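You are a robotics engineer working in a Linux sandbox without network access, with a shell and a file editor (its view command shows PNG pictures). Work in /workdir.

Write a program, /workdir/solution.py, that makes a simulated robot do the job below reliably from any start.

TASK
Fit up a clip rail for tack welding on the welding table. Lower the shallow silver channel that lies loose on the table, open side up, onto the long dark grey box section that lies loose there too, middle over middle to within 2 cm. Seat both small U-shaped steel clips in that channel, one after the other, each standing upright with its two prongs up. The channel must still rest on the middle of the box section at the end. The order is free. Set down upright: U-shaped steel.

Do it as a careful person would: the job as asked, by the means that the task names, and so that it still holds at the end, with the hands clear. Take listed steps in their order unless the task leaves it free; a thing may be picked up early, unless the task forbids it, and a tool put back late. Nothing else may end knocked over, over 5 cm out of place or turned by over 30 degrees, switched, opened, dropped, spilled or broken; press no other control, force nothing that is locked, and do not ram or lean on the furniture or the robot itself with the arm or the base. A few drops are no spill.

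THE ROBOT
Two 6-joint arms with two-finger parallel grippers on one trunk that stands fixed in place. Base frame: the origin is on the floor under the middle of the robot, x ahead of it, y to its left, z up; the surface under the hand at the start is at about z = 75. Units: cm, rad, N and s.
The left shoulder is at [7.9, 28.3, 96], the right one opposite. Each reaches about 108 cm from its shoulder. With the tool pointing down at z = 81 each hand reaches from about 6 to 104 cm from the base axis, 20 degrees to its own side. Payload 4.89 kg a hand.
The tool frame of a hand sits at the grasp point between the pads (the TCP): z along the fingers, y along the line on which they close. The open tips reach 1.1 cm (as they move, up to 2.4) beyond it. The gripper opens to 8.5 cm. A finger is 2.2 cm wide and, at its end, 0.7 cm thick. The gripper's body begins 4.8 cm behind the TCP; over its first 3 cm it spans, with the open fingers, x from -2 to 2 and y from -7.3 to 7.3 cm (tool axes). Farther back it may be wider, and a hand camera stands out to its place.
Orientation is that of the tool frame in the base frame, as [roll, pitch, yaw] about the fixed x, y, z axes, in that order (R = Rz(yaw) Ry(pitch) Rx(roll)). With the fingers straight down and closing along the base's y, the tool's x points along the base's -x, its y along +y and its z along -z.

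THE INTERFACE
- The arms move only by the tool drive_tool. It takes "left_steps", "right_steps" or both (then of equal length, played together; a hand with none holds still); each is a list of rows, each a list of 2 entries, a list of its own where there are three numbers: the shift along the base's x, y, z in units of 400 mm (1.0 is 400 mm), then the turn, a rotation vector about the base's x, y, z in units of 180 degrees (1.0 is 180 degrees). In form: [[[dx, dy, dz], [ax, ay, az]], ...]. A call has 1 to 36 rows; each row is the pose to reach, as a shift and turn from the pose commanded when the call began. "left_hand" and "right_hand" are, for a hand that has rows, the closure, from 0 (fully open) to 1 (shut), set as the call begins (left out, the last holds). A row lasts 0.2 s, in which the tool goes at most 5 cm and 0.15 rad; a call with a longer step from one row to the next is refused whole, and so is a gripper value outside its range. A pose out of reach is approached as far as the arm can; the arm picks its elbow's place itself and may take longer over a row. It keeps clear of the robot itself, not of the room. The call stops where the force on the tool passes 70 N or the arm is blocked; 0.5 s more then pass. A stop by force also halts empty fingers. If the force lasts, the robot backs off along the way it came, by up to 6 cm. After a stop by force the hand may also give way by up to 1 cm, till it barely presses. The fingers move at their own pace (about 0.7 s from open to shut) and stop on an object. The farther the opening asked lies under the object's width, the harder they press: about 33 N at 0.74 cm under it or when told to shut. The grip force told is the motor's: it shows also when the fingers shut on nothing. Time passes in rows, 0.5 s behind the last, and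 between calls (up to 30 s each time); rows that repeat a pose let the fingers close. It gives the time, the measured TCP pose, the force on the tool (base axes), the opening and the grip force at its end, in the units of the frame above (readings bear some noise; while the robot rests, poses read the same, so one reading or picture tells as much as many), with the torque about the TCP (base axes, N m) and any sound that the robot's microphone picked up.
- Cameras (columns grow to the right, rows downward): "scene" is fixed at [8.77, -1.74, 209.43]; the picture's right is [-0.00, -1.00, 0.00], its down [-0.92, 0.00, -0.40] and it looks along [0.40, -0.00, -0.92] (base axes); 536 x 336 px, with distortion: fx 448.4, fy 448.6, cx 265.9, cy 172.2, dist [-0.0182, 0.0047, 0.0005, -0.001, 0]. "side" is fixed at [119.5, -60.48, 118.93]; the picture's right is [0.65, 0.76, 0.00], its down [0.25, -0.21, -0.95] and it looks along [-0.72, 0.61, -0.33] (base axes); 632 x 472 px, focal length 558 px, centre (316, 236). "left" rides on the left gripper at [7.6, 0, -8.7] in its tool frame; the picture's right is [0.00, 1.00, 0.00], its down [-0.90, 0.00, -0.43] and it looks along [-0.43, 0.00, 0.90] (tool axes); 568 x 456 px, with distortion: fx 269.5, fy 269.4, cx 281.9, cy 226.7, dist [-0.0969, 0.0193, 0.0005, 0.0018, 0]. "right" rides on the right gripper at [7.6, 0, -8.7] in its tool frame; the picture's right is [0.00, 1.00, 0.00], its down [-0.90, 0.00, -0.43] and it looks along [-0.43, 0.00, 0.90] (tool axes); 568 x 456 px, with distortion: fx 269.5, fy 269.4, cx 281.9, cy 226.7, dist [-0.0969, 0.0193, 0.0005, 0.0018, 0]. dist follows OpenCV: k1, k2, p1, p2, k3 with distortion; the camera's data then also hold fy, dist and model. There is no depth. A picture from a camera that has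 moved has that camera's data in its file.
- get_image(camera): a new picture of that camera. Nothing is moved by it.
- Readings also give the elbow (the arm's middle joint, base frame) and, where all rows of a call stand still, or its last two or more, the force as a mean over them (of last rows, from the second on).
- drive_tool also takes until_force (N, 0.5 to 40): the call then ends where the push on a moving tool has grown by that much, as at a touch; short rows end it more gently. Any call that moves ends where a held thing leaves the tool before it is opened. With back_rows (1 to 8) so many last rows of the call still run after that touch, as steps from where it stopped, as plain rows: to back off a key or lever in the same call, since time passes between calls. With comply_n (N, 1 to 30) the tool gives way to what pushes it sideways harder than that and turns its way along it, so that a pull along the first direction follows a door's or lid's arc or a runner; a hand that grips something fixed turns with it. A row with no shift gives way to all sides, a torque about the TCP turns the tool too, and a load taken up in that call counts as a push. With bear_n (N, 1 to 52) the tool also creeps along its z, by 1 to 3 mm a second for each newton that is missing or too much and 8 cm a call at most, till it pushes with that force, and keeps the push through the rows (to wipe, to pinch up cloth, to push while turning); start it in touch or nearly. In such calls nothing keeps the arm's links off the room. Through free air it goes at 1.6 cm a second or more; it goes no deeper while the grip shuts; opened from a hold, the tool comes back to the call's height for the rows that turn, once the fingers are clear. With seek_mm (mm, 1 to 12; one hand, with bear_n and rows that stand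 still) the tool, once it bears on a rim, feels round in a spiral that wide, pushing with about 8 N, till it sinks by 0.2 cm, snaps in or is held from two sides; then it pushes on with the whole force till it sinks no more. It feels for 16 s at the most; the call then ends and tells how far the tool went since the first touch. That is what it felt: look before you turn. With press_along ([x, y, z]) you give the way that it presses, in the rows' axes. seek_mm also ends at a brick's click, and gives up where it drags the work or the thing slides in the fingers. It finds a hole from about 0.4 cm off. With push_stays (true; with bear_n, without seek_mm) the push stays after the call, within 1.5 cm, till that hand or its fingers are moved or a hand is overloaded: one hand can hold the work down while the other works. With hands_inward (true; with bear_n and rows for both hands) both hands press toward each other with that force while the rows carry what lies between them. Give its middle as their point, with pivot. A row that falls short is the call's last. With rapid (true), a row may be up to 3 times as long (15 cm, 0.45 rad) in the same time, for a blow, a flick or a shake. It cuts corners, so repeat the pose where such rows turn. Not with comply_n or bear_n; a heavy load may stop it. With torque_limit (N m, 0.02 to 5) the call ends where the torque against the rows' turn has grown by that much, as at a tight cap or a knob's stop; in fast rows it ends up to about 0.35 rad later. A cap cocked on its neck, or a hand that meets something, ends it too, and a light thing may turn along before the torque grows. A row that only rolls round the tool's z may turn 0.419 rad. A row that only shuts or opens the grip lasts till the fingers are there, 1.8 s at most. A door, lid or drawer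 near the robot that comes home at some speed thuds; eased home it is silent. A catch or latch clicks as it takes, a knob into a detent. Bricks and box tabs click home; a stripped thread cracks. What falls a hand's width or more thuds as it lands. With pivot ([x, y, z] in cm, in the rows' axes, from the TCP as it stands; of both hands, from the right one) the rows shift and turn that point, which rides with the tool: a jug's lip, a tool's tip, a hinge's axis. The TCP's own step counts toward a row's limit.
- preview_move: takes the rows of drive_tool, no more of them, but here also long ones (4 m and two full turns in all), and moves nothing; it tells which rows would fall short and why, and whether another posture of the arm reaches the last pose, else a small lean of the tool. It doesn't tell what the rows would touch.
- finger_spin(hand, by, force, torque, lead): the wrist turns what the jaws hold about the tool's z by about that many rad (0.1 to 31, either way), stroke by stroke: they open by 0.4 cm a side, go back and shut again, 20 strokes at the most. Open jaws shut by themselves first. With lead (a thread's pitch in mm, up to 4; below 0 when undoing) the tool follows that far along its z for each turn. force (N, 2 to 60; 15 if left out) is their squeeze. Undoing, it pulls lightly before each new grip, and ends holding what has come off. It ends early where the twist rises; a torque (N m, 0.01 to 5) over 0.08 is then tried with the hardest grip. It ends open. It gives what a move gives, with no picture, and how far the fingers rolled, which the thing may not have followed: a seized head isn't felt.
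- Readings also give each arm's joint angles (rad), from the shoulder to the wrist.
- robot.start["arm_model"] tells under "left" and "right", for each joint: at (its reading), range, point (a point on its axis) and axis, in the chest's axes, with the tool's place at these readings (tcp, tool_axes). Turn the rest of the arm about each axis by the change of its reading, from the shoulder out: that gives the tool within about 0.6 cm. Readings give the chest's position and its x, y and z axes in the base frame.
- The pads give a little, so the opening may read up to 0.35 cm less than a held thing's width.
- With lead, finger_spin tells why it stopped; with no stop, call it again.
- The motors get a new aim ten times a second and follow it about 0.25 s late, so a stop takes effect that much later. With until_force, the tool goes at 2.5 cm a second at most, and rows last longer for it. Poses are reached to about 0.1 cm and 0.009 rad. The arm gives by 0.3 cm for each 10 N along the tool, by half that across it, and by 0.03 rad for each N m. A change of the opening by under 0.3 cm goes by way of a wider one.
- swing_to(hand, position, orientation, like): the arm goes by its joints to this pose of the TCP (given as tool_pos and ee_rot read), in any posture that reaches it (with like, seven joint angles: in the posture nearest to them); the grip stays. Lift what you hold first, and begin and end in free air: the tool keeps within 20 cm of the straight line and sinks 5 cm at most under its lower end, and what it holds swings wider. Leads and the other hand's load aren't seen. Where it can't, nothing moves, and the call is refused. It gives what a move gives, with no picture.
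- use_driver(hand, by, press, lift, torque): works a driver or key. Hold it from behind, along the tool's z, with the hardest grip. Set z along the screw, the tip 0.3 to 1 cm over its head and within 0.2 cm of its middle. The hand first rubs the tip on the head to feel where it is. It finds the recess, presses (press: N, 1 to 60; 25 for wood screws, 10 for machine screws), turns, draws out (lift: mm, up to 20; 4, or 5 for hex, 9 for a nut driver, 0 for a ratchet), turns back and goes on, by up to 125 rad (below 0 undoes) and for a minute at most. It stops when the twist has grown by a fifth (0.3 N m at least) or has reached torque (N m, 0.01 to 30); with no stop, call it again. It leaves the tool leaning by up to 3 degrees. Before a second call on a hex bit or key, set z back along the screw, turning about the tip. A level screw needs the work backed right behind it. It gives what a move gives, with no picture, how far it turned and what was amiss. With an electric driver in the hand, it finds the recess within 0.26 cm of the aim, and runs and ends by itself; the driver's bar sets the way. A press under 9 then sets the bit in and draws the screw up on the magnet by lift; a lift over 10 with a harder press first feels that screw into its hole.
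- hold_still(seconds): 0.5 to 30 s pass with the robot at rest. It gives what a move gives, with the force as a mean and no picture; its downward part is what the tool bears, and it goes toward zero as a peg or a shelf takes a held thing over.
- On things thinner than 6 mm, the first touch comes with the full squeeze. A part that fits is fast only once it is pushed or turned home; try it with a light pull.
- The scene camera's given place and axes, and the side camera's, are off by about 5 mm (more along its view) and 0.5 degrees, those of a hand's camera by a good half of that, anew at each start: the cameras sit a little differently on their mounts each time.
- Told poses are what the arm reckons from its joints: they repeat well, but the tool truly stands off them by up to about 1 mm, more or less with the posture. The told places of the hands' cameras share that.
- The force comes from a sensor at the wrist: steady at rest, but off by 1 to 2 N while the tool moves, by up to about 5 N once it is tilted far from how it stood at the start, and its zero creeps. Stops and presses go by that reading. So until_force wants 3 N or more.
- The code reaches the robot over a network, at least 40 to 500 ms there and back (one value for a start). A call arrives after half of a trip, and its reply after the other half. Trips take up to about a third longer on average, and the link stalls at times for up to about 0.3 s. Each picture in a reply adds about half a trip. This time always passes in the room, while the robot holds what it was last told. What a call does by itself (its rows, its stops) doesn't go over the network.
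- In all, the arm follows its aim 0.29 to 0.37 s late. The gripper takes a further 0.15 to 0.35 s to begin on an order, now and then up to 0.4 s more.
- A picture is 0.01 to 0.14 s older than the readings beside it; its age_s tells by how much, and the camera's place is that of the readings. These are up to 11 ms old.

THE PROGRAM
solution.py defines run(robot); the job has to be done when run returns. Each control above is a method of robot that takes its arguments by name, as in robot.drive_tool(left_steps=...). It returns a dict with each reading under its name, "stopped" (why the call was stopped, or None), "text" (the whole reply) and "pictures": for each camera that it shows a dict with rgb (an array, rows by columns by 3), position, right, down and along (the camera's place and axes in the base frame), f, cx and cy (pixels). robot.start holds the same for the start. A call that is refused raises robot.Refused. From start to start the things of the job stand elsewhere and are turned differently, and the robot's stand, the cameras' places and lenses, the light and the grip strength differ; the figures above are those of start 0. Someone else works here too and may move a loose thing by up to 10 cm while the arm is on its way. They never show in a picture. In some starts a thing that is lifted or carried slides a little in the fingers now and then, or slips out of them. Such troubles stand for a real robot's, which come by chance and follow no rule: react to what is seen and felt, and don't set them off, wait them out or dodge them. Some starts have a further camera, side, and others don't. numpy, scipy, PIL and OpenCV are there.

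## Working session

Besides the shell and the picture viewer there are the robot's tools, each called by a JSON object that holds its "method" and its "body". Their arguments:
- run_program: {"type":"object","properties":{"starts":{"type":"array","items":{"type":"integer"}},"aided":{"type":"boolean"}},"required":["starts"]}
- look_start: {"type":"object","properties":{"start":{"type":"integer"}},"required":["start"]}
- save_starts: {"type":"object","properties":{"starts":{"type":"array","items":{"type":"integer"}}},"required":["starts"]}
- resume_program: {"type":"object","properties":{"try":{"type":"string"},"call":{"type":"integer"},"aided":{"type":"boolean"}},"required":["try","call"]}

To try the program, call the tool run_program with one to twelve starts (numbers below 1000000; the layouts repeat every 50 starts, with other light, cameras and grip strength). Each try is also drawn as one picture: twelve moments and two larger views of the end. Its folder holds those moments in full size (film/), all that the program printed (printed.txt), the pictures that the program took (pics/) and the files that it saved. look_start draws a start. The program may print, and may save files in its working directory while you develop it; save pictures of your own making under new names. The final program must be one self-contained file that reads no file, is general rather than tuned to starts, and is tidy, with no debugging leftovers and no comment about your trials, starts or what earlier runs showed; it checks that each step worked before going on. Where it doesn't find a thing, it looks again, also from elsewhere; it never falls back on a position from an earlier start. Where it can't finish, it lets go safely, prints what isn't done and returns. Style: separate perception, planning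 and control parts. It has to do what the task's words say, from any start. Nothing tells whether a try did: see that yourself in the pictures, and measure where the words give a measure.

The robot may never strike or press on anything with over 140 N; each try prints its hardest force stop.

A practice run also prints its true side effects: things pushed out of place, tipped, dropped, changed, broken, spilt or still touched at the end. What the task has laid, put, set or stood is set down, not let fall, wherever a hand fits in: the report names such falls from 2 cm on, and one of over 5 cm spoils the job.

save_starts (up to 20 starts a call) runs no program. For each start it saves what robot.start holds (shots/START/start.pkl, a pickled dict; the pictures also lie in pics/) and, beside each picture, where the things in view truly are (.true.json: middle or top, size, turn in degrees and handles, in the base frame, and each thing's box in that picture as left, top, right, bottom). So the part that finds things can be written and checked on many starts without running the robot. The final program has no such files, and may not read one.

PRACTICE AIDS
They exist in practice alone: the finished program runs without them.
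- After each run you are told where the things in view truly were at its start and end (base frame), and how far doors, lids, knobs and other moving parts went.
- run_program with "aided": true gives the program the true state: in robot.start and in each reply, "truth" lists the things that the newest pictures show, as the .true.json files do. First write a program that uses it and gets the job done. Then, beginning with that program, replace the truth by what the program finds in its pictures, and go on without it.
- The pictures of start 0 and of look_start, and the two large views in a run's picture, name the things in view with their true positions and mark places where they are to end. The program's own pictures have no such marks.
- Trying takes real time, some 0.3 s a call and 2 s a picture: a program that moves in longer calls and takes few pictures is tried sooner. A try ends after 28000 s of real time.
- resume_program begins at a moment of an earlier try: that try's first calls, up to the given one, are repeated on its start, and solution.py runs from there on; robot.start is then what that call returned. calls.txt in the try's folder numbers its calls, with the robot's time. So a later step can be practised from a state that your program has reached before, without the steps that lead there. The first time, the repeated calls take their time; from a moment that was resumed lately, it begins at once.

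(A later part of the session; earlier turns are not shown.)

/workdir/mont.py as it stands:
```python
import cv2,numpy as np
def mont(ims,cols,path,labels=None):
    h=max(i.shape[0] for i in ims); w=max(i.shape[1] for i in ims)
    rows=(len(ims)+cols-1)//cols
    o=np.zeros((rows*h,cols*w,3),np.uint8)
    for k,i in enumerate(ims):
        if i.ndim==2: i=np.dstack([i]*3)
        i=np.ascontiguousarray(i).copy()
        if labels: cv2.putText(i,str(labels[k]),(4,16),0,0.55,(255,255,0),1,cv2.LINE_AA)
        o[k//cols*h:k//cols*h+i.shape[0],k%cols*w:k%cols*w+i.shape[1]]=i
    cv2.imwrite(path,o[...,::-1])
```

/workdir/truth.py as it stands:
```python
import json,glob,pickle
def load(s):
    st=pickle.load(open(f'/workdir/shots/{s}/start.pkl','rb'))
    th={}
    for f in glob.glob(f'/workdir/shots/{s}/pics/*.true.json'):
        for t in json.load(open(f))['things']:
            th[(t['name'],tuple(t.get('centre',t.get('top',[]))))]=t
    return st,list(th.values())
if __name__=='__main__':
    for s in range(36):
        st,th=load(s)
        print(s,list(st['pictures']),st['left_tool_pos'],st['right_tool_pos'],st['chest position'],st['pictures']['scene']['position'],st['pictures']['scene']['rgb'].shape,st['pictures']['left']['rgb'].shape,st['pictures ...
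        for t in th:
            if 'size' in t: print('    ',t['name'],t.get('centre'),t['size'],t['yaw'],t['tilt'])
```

View /workdir/v/a.png

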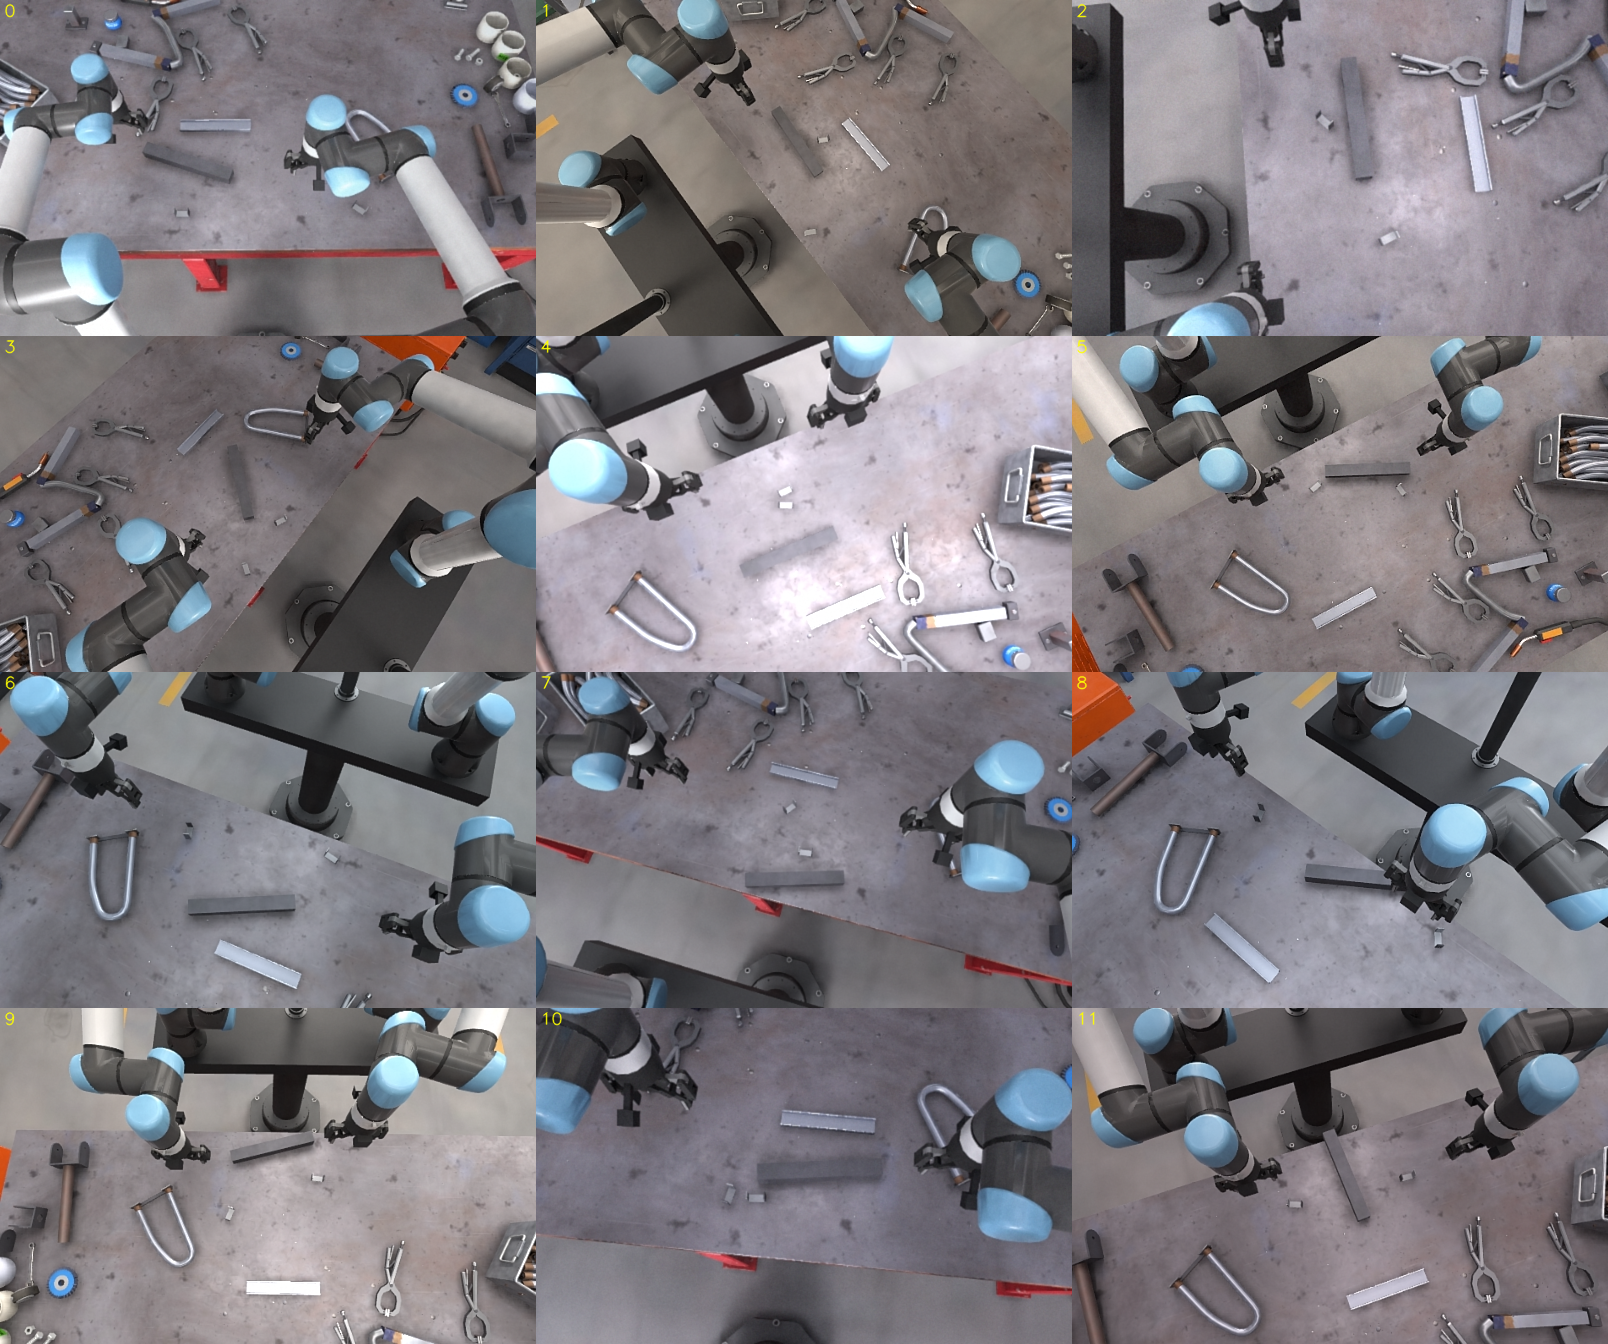

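View /workdir/v/b.png

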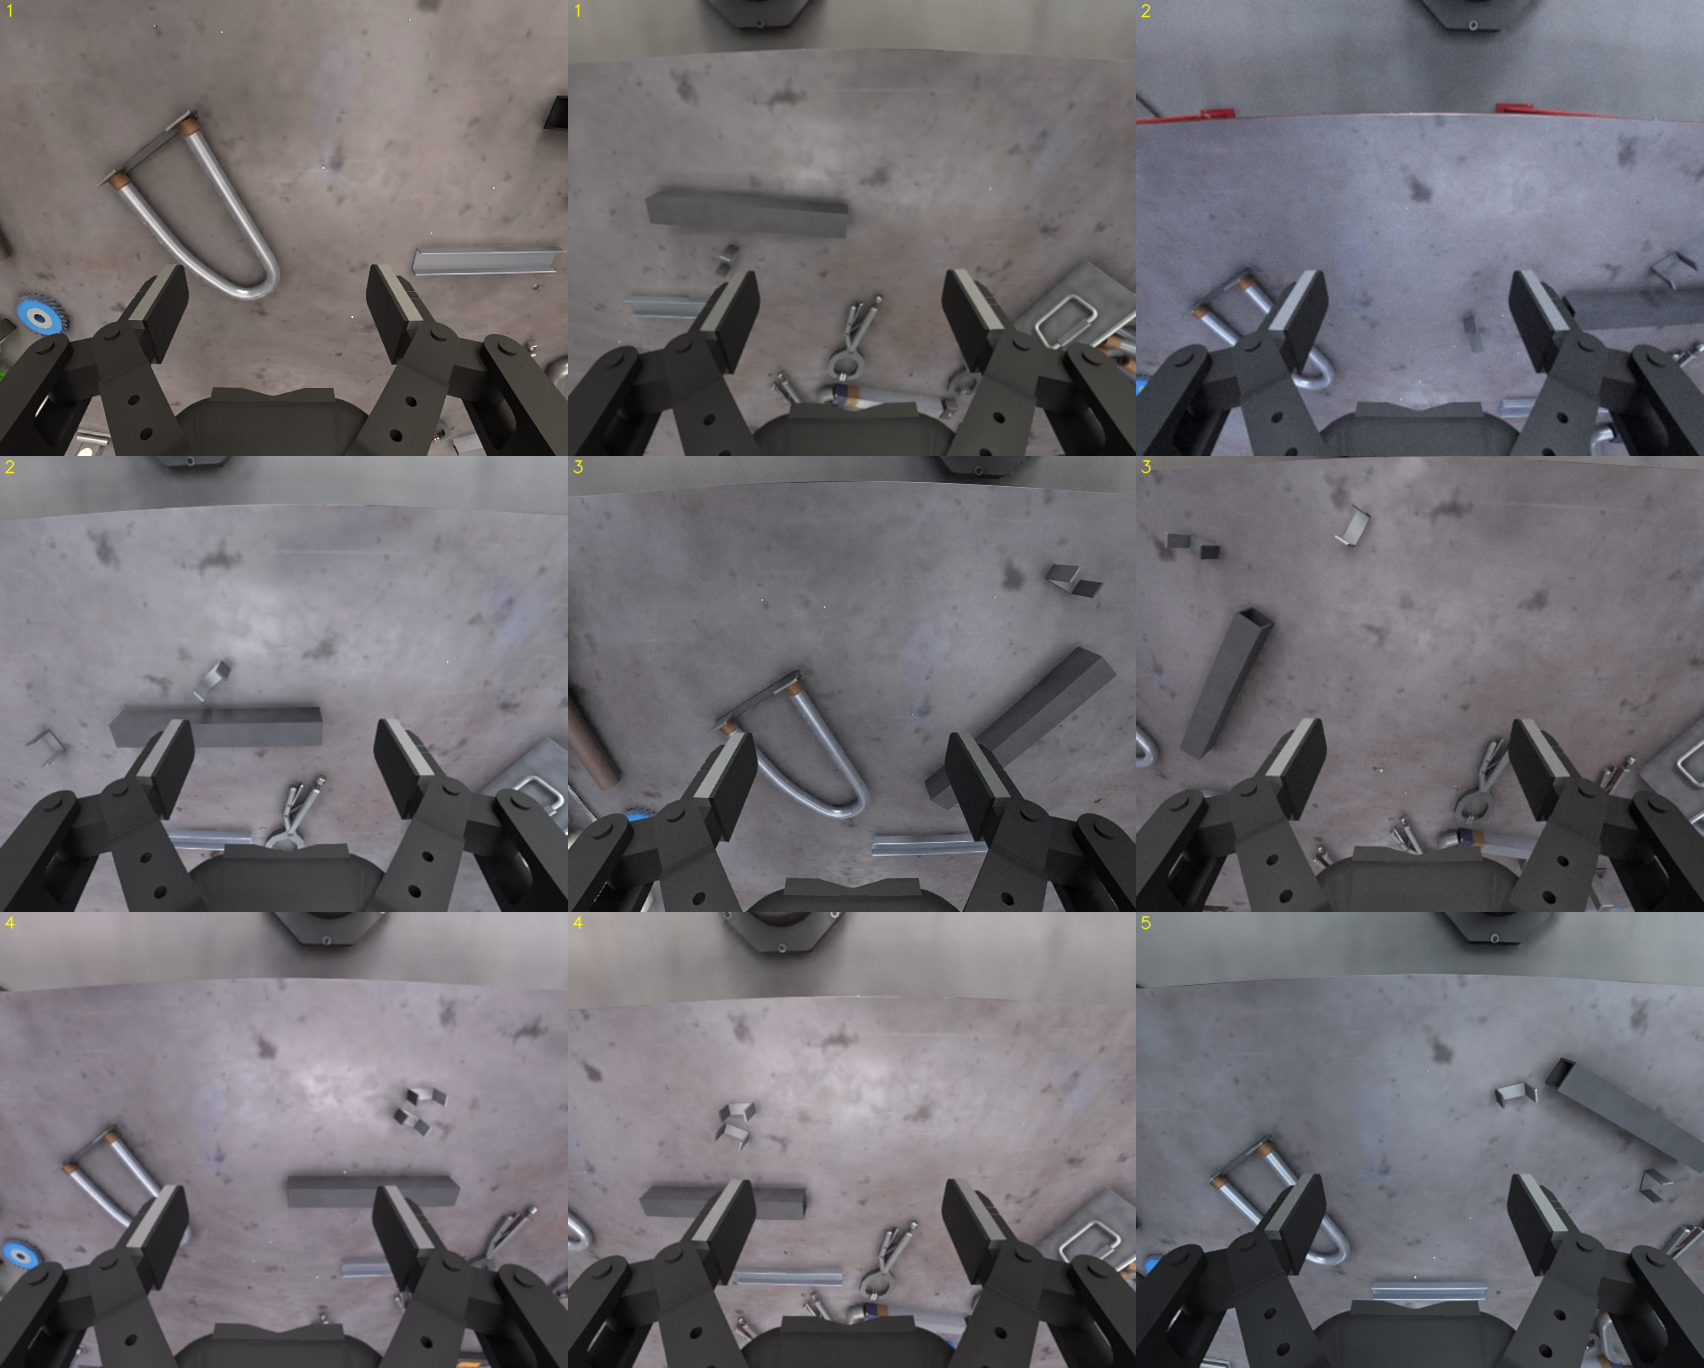

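```bash
cd /workdir; cat > ctl0.py <<'E'
import numpy as np, pickle, time
from scipy.spatial.transform import Rotation as Rot
DOWN=np.diag([-1.,1,-1])
def rz(a): return Rot.from_rotvec([0,0,a]).as_matrix()
def ry(a): return Rot.from_rotvec([0,a,0]).as_matrix()
def rx(a): return Rot.from_rotvec([a,0,0]).as_matrix()
class C:
    def __init__(s,robot):
        s.r=robot; s.last=robot.start; s.n=0; s.truth={}; s.take(robot.start)
    def take(s,rep):
        if 'left_tool_pos' in rep: s.last=rep
        if rep.get('truth'):
            t=rep['truth']; t=t['things'] if isinstance(t,dict) else t
            s.tr=t
        return rep
    def pose(s,h): return np.array(s.last[h+'_tool_pos']),Rot.from_euler('xyz',s.last[h+'_ee_rot']).as_matrix()
    def move(s,goals,open_=None,step=4.5,hold=0,**kw):
        d={};n=1
        for h,(p,R) in goals.items():
            p0,R0=s.pose(h); d[h]=(np.array(p)-p0,Rot.from_matrix(R@R0.T).as_rotvec())
            n=max(n,int(np.ceil(max(np.linalg.norm(d[h][0])/step,np.linalg.norm(d[h][1])/0.14))))
        for h in d:
            kw[h+'_steps']=[[(d[h][0]*f/40).tolist(),(d[h][1]*f/np.pi).tolist()] for f in list(np.arange(1,n+1)/n)+[1]*hold]
            if open_ is not None: kw[h+'_hand']=float(np.clip(1-open_/8.5,0,1))
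        rep=s.take(s.r.drive_tool(**kw))
        if rep['stopped']: print('STOP',rep['stopped'])
        return rep
    def pic(s,c,tag=''):
        rep=s.take(s.r.get_image(camera=c))
        pickle.dump(dict(pic=rep['pictures'][c],cam=c,truth=rep.get('truth'),tag=tag,read={k:v for k,v in s.last.items() if k not in('pictures','truth')}),open(f'p{s.n:03d}.pkl','wb')); s.n+=1
        return rep
    def find(s,name): return [t for t in s.tr if name in t['name']]
E
cat ctl0.py > solution.py; cat >> solution.py <<'E'
def run(robot):
    c=C(robot); print(robot.start['truth'])
    ch=c.find('channel')[0]; bx=c.find('box section')[0]; cl=c.find('spacer')
    h='left'
    r=c.move({h:([60,5,85],DOWN),'right':([50,-45,105],DOWN)}); print(r.keys(), r['pictures'].keys()); print(r['text'])
    for w in (8.5,7,5.5,4,2,0):
        r=c.move({h:([60,5,78.5],DOWN)},open_=w,hold=4)
        r=c.move({h:([60,5,75],DOWN)},until_force=3,step=0.2); print(w,r['left_opening'],r['left_tool_pos'],r['left_contact_force'],r['time'])
        r=c.move({h:([60,5,78.5],DOWN)}); print('  back',r['left_tool_pos'])
    print(r['text'])
    p=np.array(cl[0]['centre'])
    c.move({h:([60,5,88],DOWN)},open_=8.5)
    c.move({h:(p+[0,0,9],DOWN)}); r=c.pic(h,'clip'); print(r.keys()); print(r['text'])
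    c.move({h:(p+[0,0,4],DOWN)}); c.pic(h,'clip')
    c.move({h:(p+[0,0,9],rz(1.2)@DOWN)}); c.pic(h,'clip')
    q=np.array(ch['centre']); R=rz(-np.pi/2)@DOWN
    c.move({h:(q+[0,0,13],R)}); c.pic(h,'ch')
    c.move({h:([q[0],q[1],77.45],R)},open_=6); c.pic(h,'ch')
    r=c.move({h:c.pose(h)},open_=0); print(r['text'])
    r=c.move({h:([q[0],q[1],85],R)},hold=3); print(r['text']); c.pic(h,'held')
    b=np.array(bx['centre']); R=rz(np.radians(bx['yaw']))@DOWN
    r=c.move({h:([b[0],b[1],85],R)},step=3); c.pic(h,'held')
    r=c.move({h:([b[0],b[1],80.5],R)},step=0.3,until_force=4); print(r['text'])
    r=c.move({h:c.pose(h)},open_=6); print(r['text'])
    r=c.move({h:([b[0],b[1],95],R)},step=3); c.pic(h,'placed'); print(c.tr)
    c.move({h:(p+[0,0,12],DOWN)})
    c.move({h:(p+[0,0,1.5],DOWN)})
    r=c.move({h:c.pose(h)},open_=0); print(r['text'])
    r=c.move({h:(p+[0,0,10],DOWN)},hold=3); print(r['text']); c.pic(h,'heldclip')
    a=np.radians(bx['yaw']); R=rz(a+np.pi/2)@DOWN; t=b+5*np.array([np.cos(a),np.sin(a),0])
    r=c.move({h:([t[0],t[1],87],R)},step=3); c.pic(h,'heldclip')
    r=c.move({h:([t[0],t[1],82],R)},step=0.3,until_force=4); print(r['text']);c.pic(h,'heldclip')
    r=c.move({h:c.pose(h)},open_=6)
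    r=c.move({h:([t[0],t[1],92],R)},step=3); c.pic(h,'placed'); print(c.tr)
E
```

```text
(no output)
```

{"method": "run_program", "body": {"starts": [0], "aided": true}}

```text
start 0: the program ran to its end; ended at 94 s after 51 calls; force stops 0; side effects: none; picture: runs/003_start0/film.png
truly, at the start (base frame, cm): 240 mm steel channel middle [84.3, 14.7, 75.8], turned -90.0 degrees; 300 mm box section offcut middle [69.9, 22.9, 77.0], turned -109.0 degrees; u-shaped spacer middle [53.1, 23.9, 77.1], turned 0.0 degrees; u-shaped spacer middle [54.1, -31.6, 77.1], turned 143.0 degrees; locking pliers middle [92.0, 35.7, 75.8], turned 167.0 degrees; locking pliers lever middle [94.0, 35.9, 75.8], turned to 0.0 degrees (shut 0.0, open 30.0); tube tote handle middle [82.6, 73.1, 80.9], turned to 0.0 degrees (shut 0.0, open 95.0)
truly, at the end (base frame, cm): 240 mm steel channel middle [69.9, 22.9, 79.8], turned -109.0 degrees; 300 mm box section offcut middle [69.9, 22.9, 77.0], turned -109.0 degrees; u-shaped spacer middle [68.3, 18.2, 81.4], turned -19.0 degrees; u-shaped spacer middle [54.1, -31.6, 77.1], turned 143.0 degrees; locking pliers middle [92.0, 35.7, 75.8], turned 167.0 degrees; locking pliers lever middle [94.0, 35.9, 75.8], turned to 0.0 degrees (shut 0.0, open 30.0); tube handle middle [78.3, -38.6, 76.4], turned -148.0 degrees; clevis arm middle [65.2, -75.5, 77.7], turned -86.0 degrees
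truly, parts that move: locking pliers lever turns from 0 (shut) to 30 (open) degrees: 0 at the start, 0 to 0 on the way, 0 at the end; tube tote handle turns from 0 (shut) to 95 (open) degrees: 0 at the start, 0 to 0 on the way, 0 at the end; locking pliers lever turns from 0 (shut) to 30 (open) degrees: 0 at the start, 0 to 0 on the way, 0 at the end; locking pliers lever turns from 0 (shut) to 30 (open) degrees: 0 at the start, 0 to 0 on the way, 0 at the end; locking pliers lever turns from 0 (shut) to 30 (open) degrees: 0 at the start, 0 to 0 on the way, 0 at the end
0, 1.944, 1.799, 1.569, -0.377]
right_elbow: [0.5, -39.09, 137.98]
left joints allow a turn about the tool's z of: [3.142, -2.967]
chest position: [0.01, 0.01, 96.0]
chest axes: [[1.0, 0.0, 0.0], [0.0, 1.0, 0.0], [0.0, 0.0, 1.0]]
STOP stopped in row 16 (left hand): the force on the tool changed by as much as was asked; the commanded pose now lies on the row's line, as far along as the tool got
time: 89.3
left_tool_pos: [68.26, 18.18, 82.93]
left_ee_rot: [-3.138, 0.0, 2.812]
left_contact_force: [0.3, 0.2, 0.2]
left_ft_torque: [-0.05, 0.04, -0.01]
left_opening: 4.4
left_grip_force: 32.9
left_joint angles: [0.162, 0.606, 0.0, 1.62, 2.224, 1.567, -0.168]
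left_elbow: [29.69, 37.4, 131.0]
right_tool_pos: [50.0, -45.03, 105.01]
right_ee_rot: [-3.142, 0.002, -3.141]
right_contact_force: [0.4, 0.0, 0.6]
right_ft_torque: [0.0, 0.05, -0.03]
right_opening: 8.51
right_grip_force: 0.1
right_joint angles: [-0.379, -0.147, 0.0, 1.944, 1.799, 1.569, -0.377]
right_elbow: [0.5, -39.09, 137.98]
left joints allow a turn about the tool's z of: [2.793, -3.142]
chest position: [0.01, 0.01, 96.0]
chest axes: [[1.0, 0.0, 0.0], [0.0, 1.0, 0.0], [0.0, 0.0, 1.0]]
stopped in row 16 (left hand): the force on the tool changed by as much as was asked; the commanded pose now lies on the row's line, as far along as the tool got
[{'name': '240 mm steel channel', 'centre': [69.9, 22.9, 79.8], 'size': [24.0, 4.0, 1.6], 'yaw': -109.0, 'tilt': 0, 'foot_top_z': [79.0, 80.6]}, {'name': '300 mm box section offcut', 'centre': [69.9, 22.9, 77.0], 'size': [30.0, 4.0, 4.0], 'yaw': -109.0, 'tilt': 0, 'foot_top_z': [75.0, 79.0]}, {'name': 'u-shaped spacer', 'centre': [68.3, 18.2, 81.4], 'size': [1.8, 4.4, 4.2], 'yaw': -19.0, 'tilt': 0, 'foot_top_z': [79.3, 83.5]}, {'name': 'u-shaped spacer', 'centre': [54.1, -31.6, 77.1], 'size': [1.8, 4.4, 4.2], 'yaw': 143.0, 'tilt': 0, 'foot_top_z': [75.0, 79.2]}, {'name': 'locking pliers', 'centre': [92.0, 35.7, 75.8], 'size': [24.8, 6.7, 1.6], 'yaw': 167.0, 'tilt': 0, 'foot_top_z': [75.0, 76.6]}, {'name': 'locking pliers lever', 'centre': [94.0, 35.9, 75.8], 'handles': [[86.0, 35.3, 75.8]], 'moves': 'turns', 'axis': [0.0, 0.0, 1.0], 'pivot': [94.8, 35.5, 75.8], 'now': 0.0, 'shut_open': [0.0, 30.0]}, {'name': 'tube handle', 'centre': [78.3, -38.6, 76.4], 'size': [27.9, 15.6, 3.5], 'yaw': -148.0, 'tilt': 0, 'foot_top_z': [74.6, 78.2]}, {'name': 'clevis arm', 'centre': [65.2, -75.5, 77.7], 'size': [10.5, 35.6, 5.5], 'yaw': -86.0,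 'tilt': 0, 'foot_top_z': [75.0, 80.5]}]
```

```bash
cd /workdir; ls runs/003_start0 runs/003_start0/pics | head -80 | tr '\n' ' '; echo; grep -v -E "^right|^chest|elbow|joint" runs/003_start0/printed.txt | cut -c1-260 | head -120; cut -c1-150 runs/003_start0/calls.txt | head -12
```

```text
runs/003_start0: calls.txt film film.png p000.pkl p001.pkl p002.pkl p003.pkl p004.pkl p005.pkl p006.pkl p007.pkl p008.pkl p009.pkl p010.pkl p011.pkl pics printed.txt solution.py  runs/003_start0/pics: 000_left.json 000_left.png 000_right.json 000_right.png 000_scene.json 000_scene.png 000_side.json 000_side.png 029_left.json 029_left.png 031_left.json 031_left.png 034_left.json 034_left.png 037_left.json 037_left.png 039_left.json 039_left.png 043_left.json 043_left.png 045_left.json 045_left.png 050_left.json 050_left.png 057_left.json 057_left.png 059_left.json 059_left.png 062_left.json 062_left.png 065_left.json 065_left.png 
[{'name': '240 mm steel channel', 'centre': [84.3, 14.7, 75.8], 'size': [24.0, 4.0, 1.6], 'yaw': -90.0, 'tilt': 0, 'foot_top_z': [75.0, 76.6]}, {'name': '300 mm box section offcut', 'centre': [69.9, 22.9, 77.0], 'size': [30.0, 4.0, 4.0], 'yaw': -109.0, 'tilt':
time: 2.8
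left_tool_pos: [59.91, 4.99, 85.01]
left_ee_rot: [3.14, 0.0, 3.142]
left_contact_force: [0.4, 0.1, 0.0]
left_ft_torque: [-0.01, 0.06, -0.01]
left_opening: 8.51
left_grip_force: 0.0
STOP stopped in row 15 (left hand): the force on the tool changed by as much as was asked; the commanded pose now lies on the row's line, as far along as the tool got
8.5 8.51 [60.05, 4.97, 76.06] [0.1, -0.2, 1.1] 8.8
  back [59.92, 4.96, 78.52]
STOP stopped in row 12 (left hand): the force on the tool changed by as much as was asked; the commanded pose now lies on the row's line, as far along as the tool got
7 7.03 [60.04, 5.05, 76.64] [0.1, -0.3, 0.7] 15.1
  back [60.0, 5.06, 78.48]
STOP stopped in row 10 (left hand): the force on the tool changed by as much as was asked; the commanded pose now lies on the row's line, as far along as the tool got
5.5 5.51 [60.0, 5.02, 76.98] [-0.3, -0.3, 0.5] 21.4
  back [59.99, 4.96, 78.5]
STOP stopped in row 9 (left hand): the force on the tool changed by as much as was asked; the commanded pose now lies on the row's line, as far along as the tool got
4 4.03 [59.98, 4.99, 77.26] [0.4, 0.5, 0.9] 27.5
  back [59.97, 5.0, 78.51]
STOP stopped in row 8 (left hand): the force on the tool changed by as much as was asked; the commanded pose now lies on the row's line, as far along as the tool got
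2 2.04 [60.01, 4.99, 77.41] [0.0, 0.3, 1.2] 33.4
  back [60.0, 5.02, 78.47]
STOP stopped in row 8 (left hand): the force on the tool changed by as much as was asked; the commanded pose now lies on the row's line, as far along as the tool got
0 0.0 [60.0, 5.02, 77.39] [-0.3, 0.0, 0.6] 39.0
  back [59.98, 5.0, 78.53]
time: 40.2
left_tool_pos: [59.98, 5.0, 78.53]
left_ee_rot: [3.142, -0.002, -3.141]
left_contact_force: [0.2, 0.4, 0.0]
left_ft_torque: [-0.04, 0.01, -0.02]
left_opening: 0.0
left_grip_force: 24.1
dict_keys(['stopped', 'text', 'taken', 'truth', 'pictures'])
taken
time: 59.3
left_tool_pos: [84.32, 14.68, 77.49]
left_ee_rot: [-3.14, -0.002, 1.571]
left_contact_force: [0.9, 0.0, 0.4]
left_mean force: [0.11, 0.28, 0.47]
left_ft_torque: [0.1, 0.1, 0.01]
left_opening: 4.0
left_grip_force: 32.4
time: 61.3
left_tool_pos: [84.32, 14.69, 84.98]
left_ee_rot: [3.14, 0.0, 1.571]
left_contact_force: [0.1, 0.8, -4.0]
left_mean force: [-0.26, 0.5, -3.46]
left_ft_torque: [-0.1, 0.0, -0.03]
left_opening: 4.0
left_grip_force: 32.4
STOP stopped in row 15 (left hand): the force on the tool changed by as much as was asked; the commanded pose now lies on the row's line, as far along as the tool got
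time: 68.4
left_tool_pos: [69.89, 22.89, 81.48]
left_ee_rot: [-3.142, 0.0, 1.239]
left_contact_force: [0.4, 0.2, -1.7]
left_ft_torque: [0.23, 0.07, 0.05]
left_opening: 4.0
left_grip_force: 33.0
stopped in row 15 (left hand): the force on the tool changed by as much as was asked; the commanded pose now lies on the row's line, as far along as the tool got
time: 70.0
left_tool_pos: [69.89, 22.9, 81.48]
left_ee_rot: [-3.142, 0.0, 1.239]
left_contact_force: [0.0, 0.2, 0.5]
left_mean force: [0.07, 0.04, -0.27]
left_ft_torque: [-0.02, -0.01, -0.01]
left_opening: 6.03
left_grip_force: 0.1
[{'name': '240 mm steel channel', 'centre': [69.9, 22.9, 79.8], 'size': [24.0, 4.0, 1.6], 'yaw': -109.0, 'tilt': 0, 'foot_top_z': [79.0, 80.6]}, {'name': '300 mm box section offcut', 'centre': [69.9, 22.9, 77.0], 'size': [30.0, 4.0, 4.0], 'yaw': -109.0, 'tilt'
time: 80.1
left_tool_pos: [53.05, 23.92, 78.62]
left_ee_rot: [-3.138, -0.003, -3.138]
left_contact_force: [-0.3, 0.5, 0.3]
left_mean force: [-0.27, 0.56, 0.5]
left_ft_torque: [-0.06, -0.04, -0.01]
left_opening: 4.4
left_grip_force: 31.7
time: 82.1
left_tool_pos: [53.13, 23.94, 87.09]
left_ee_rot: [3.136, 0.002, -3.138]
left_contact_force: [0.4, 0.1, -0.7]
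left_mean force: [-0.33, 0.53, -0.28]
left_ft_torque: [-0.01, 0.06, -0.01]
left_opening: 4.4
left_grip_force: 32.9
STOP stopped in row 16 (left hand): the force on the tool changed by as much as was asked; the commanded pose now lies on the row's line, as far along as the tool got
time: 89.3
left_tool_pos: [68.26, 18.18, 82.93]
left_ee_rot: [-3.138, 0.0, 2.812]
left_contact_force: [0.3, 0.2, 0.2]
left_ft_torque: [-0.05, 0.04, -0.01]
left_opening: 4.4
left_grip_force: 32.9
stopped in row 16 (left hand): the force on the tool changed by as much as was asked; the commanded pose now lies on the row's line, as far along as the tool got
[{'name': '240 mm steel channel', 'centre': [69.9, 22.9, 79.8], 'size': [24.0, 4.0, 1.6], 'yaw': -109.0, 'tilt': 0, 'foot_top_z': [79.0, 80.6]}, {'name': '300 mm box section offcut', 'centre': [69.9, 22.9, 77.0], 'size': [30.0, 4.0, 4.0], 'yaw': -109.0, 'tilt'
1 2.8 s drive_tool
2 5.0 s drive_tool
3 8.8 s drive_tool
4 9.9 s drive_tool
5 11.9 s drive_tool
6 15.1 s drive_tool
7 16.2 s drive_tool
8 18.6 s drive_tool
9 21.4 s drive_tool
10 22.6 s drive_tool
11 24.9 s drive_tool
12 27.5 s drive_tool
```

```bash
cd /workdir; python3 -c "
import pickle,glob
from mont import mont
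P=[pickle.load(open(f,'rb')) for f in sorted(glob.glob('runs/003_start0/**/p*.pkl',recursive=True))]
mont([p['pic']['rgb'] for p in P],3,'v/a.png',[p['tag'] for p in P])
"
```

```text
(no output)
```

View /workdir/v/a.png

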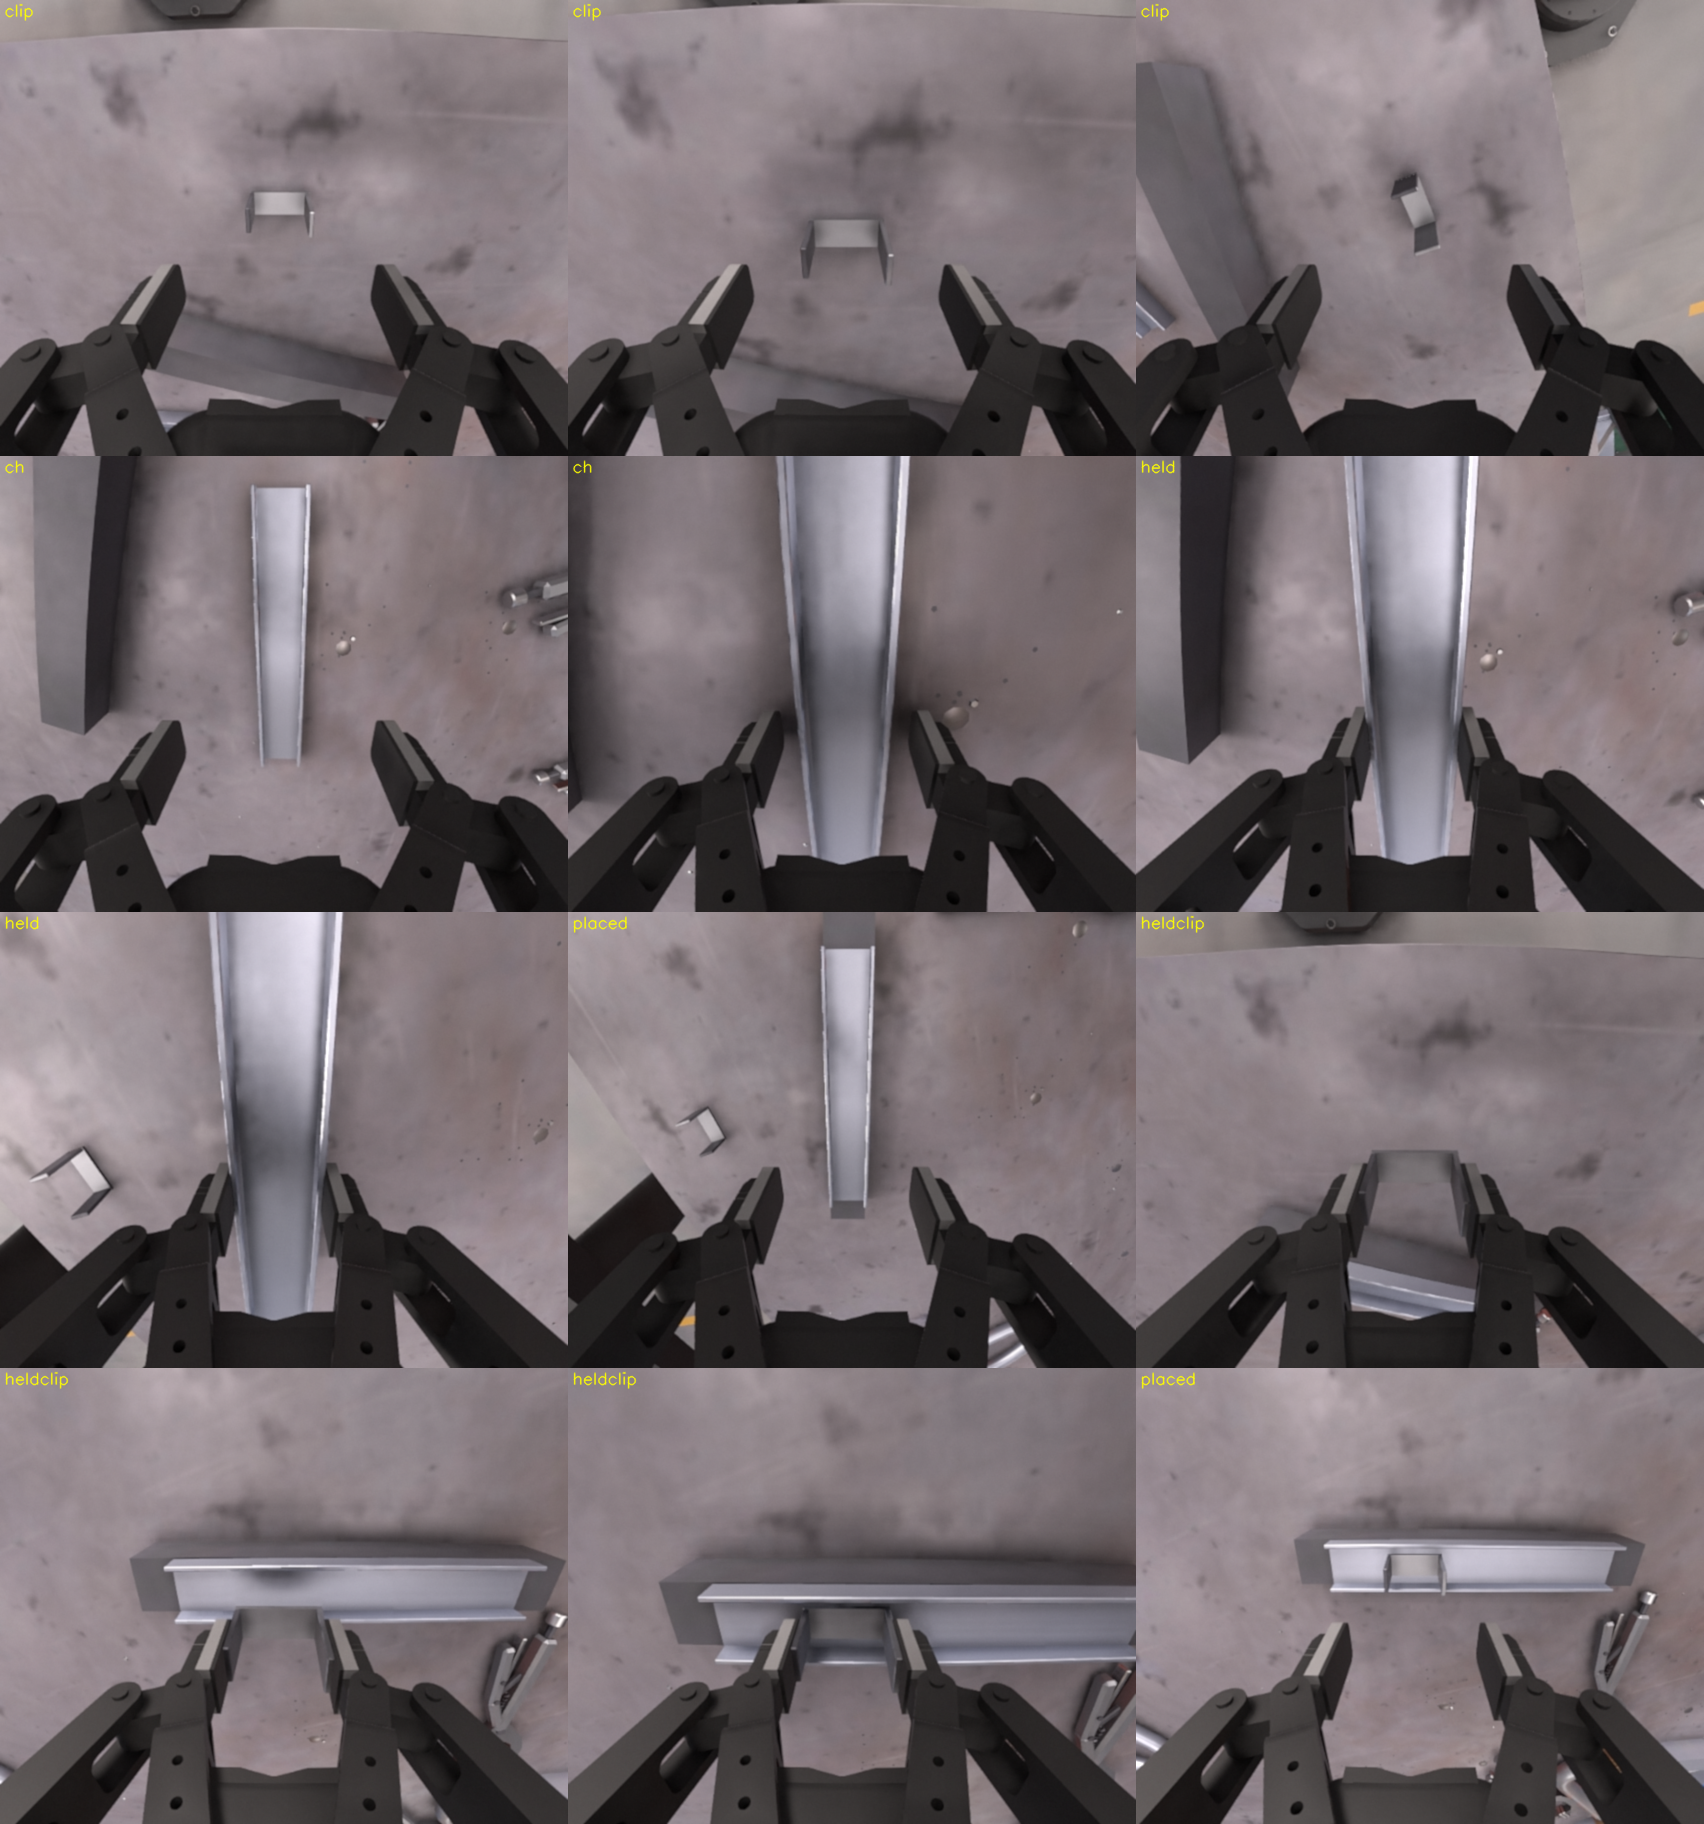

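```bash
cd /workdir; cat > reach.py <<'E'
from ctl0 import *
from truth import load
def D(h,p,R):
    sg=1 if h=='left' else -1
    z=R[:,2]; W=np.array(p)-24.2*z-[6,42*sg,96]
    r=np.sqrt(W[0]**2+W[1]**2-13.4**2); psi=np.arctan2(W[1],W[0])-np.arctan2(-13.4*sg,r)
    u=np.array([np.cos(psi),np.sin(psi),0]);a=np.array([-u[1],u[0],0])
    j=np.cross(z,a); j/=np.linalg.norm(j)
    return np.hypot(r-10*j@u,W[2]-10*j[2])
if __name__=='__main__':
  for s in range(36):
    st,th=load(s); c=[t for t in th if 'channel' in t['name']][0]['centre']
    h='left' if c[1]>0 else 'right'; sg=1 if h=='left' else -1
    if D(h,[c[0],c[1],77.4],DOWN)<80.5: continue
    o=[]
    for lean in (0,15,30):
        for tilt in range(0,50):
            R=ry(-np.radians(tilt))@rx(-sg*np.radians(lean))@DOWN
            if D(h,np.array([c[0]-1.85,c[1],75.4])-2.4*R[:,2],R)<80.5: break
        for t2 in range(0,50):
            R=ry(-np.radians(t2))@rx(-sg*np.radians(lean))@DOWN
            if D(h,np.array([c[0],c[1],75.4])-2.2*R[:,2],R)<80.5: break
        o.append((lean,tilt,t2))
    print(s,c,o)
E
python3 reach.py
cat ctl0.py > solution.py; cat >> solution.py <<'E'
def run(robot):
    c=C(robot)
    ch=c.find('channel')[0]; bx=c.find('box section')[0]
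    q=np.array(ch['centre']); h='left' if q[1]>0 else 'right'; sg=1 if h=='left' else -1
    o='left' if sg<0 else 'right'
    tilt=np.radians({34:28,2:28,9:18}[int(0) or {104.5:34,103.0:2,96.1:9}[q[0]]])
    def show(t,r): print(t,r[h+'_tool_pos'],r[h+'_opening'],r[h+'_contact_force'],r[h+'_joint angles'],[(k['centre'],k['yaw'],k['tilt']) for k in c.find('channel')])
    R0=rz(-sg*np.pi/2)@DOWN
    R=ry(-tilt)@R0
    tip=np.array([q[0]-1.85-0.5*np.tan(tilt),q[1],75.15+(0.7+1.1)*np.sin(tilt)])
    p=tip-2.42*R[:,2]
    c.move({h:([75,sg*20,95],R0),o:([45,-50*sg,104],DOWN)})
    r=c.move({h:(p-10*R[:,2],R)},open_=2.2,hold=1); c.pic(h); show('hover',r)
    r=c.move({h:(p,R)},until_force=5,step=0.5); c.pic(h); show('down',r); print(p)
    p2=p-[0,0,0.7*np.sin(tilt)]
    r=c.move({h:(p,R)},open_=1.0); show('half',r)
    r=c.move({h:(p2,R)},until_force=5,step=0.2); show('half',r)
    r=c.move({h:c.pose(h)},open_=0); show('shut',r); c.pic(h); c.pic('side')
    r=c.move({h:(p+[-2,0,7],R)},step=2); show('lift',r); c.pic(h)
    b=np.array(bx['centre']); a=np.radians(bx['yaw']); a=(a+sg*np.pi/2+np.pi/2)%np.pi-np.pi/2
    R=rz(a)@R0; t=b+rz(a)@[-1.85,0,0]
    r=c.move({h:([t[0],t[1],85],R)},step=3); c.pic(h,'held'); show('carried',r)
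    r=c.move({h:([t[0],t[1],80.5],R)},step=0.3,until_force=4); show('touch',r)
    r=c.move({h:c.pose(h)},open_=2); show('open',r)
    r=c.move({h:([t[0],t[1],95],R)},step=3); c.pic(h,'placed'); show('end',r)
E
```

```text
2 [103.0, 10.9, 75.8] [(0, 22, 28), (15, 17, 23), (30, 15, 21)]
3 [99.5, -26.3, 75.8] [(0, 4, 8), (15, 2, 6), (30, 1, 6)]
4 [96.7, 9.4, 75.8] [(0, 8, 13), (15, 3, 8), (30, 0, 4)]
5 [98.8, -24.2, 75.8] [(0, 4, 8), (15, 1, 5), (30, 0, 4)]
6 [89.7, 5.5, 75.8] [(0, 0, 1), (15, 0, 0), (30, 0, 0)]
9 [96.1, -4.6, 75.8] [(0, 11, 16), (15, 5, 10), (30, 1, 6)]
11 [91.3, -2.8, 75.8] [(0, 3, 7), (15, 0, 0), (30, 0, 0)]
12 [94.9, 4.6, 75.8] [(0, 9, 13), (15, 3, 7), (30, 0, 2)]
14 [97.7, 10.2, 75.8] [(0, 10, 14), (15, 5, 9), (30, 1, 6)]
15 [94.7, -2.0, 75.8] [(0, 11, 15), (15, 4, 9), (30, 0, 4)]
20 [97.7, 3.7, 75.8] [(0, 16, 21), (15, 10, 15), (30, 5, 11)]
24 [88.2, -1.2, 75.8] [(0, 0, 2), (15, 0, 0), (30, 0, 0)]
25 [92.0, -8.8, 75.8] [(0, 0, 3), (15, 0, 0), (30, 0, 0)]
32 [98.1, -2.1, 75.8] [(0, 19, 24), (15, 12, 17), (30, 8, 13)]
34 [104.5, -16.8, 75.8] [(0, 21, 27), (15, 17, 23), (30, 16, 22)]
```

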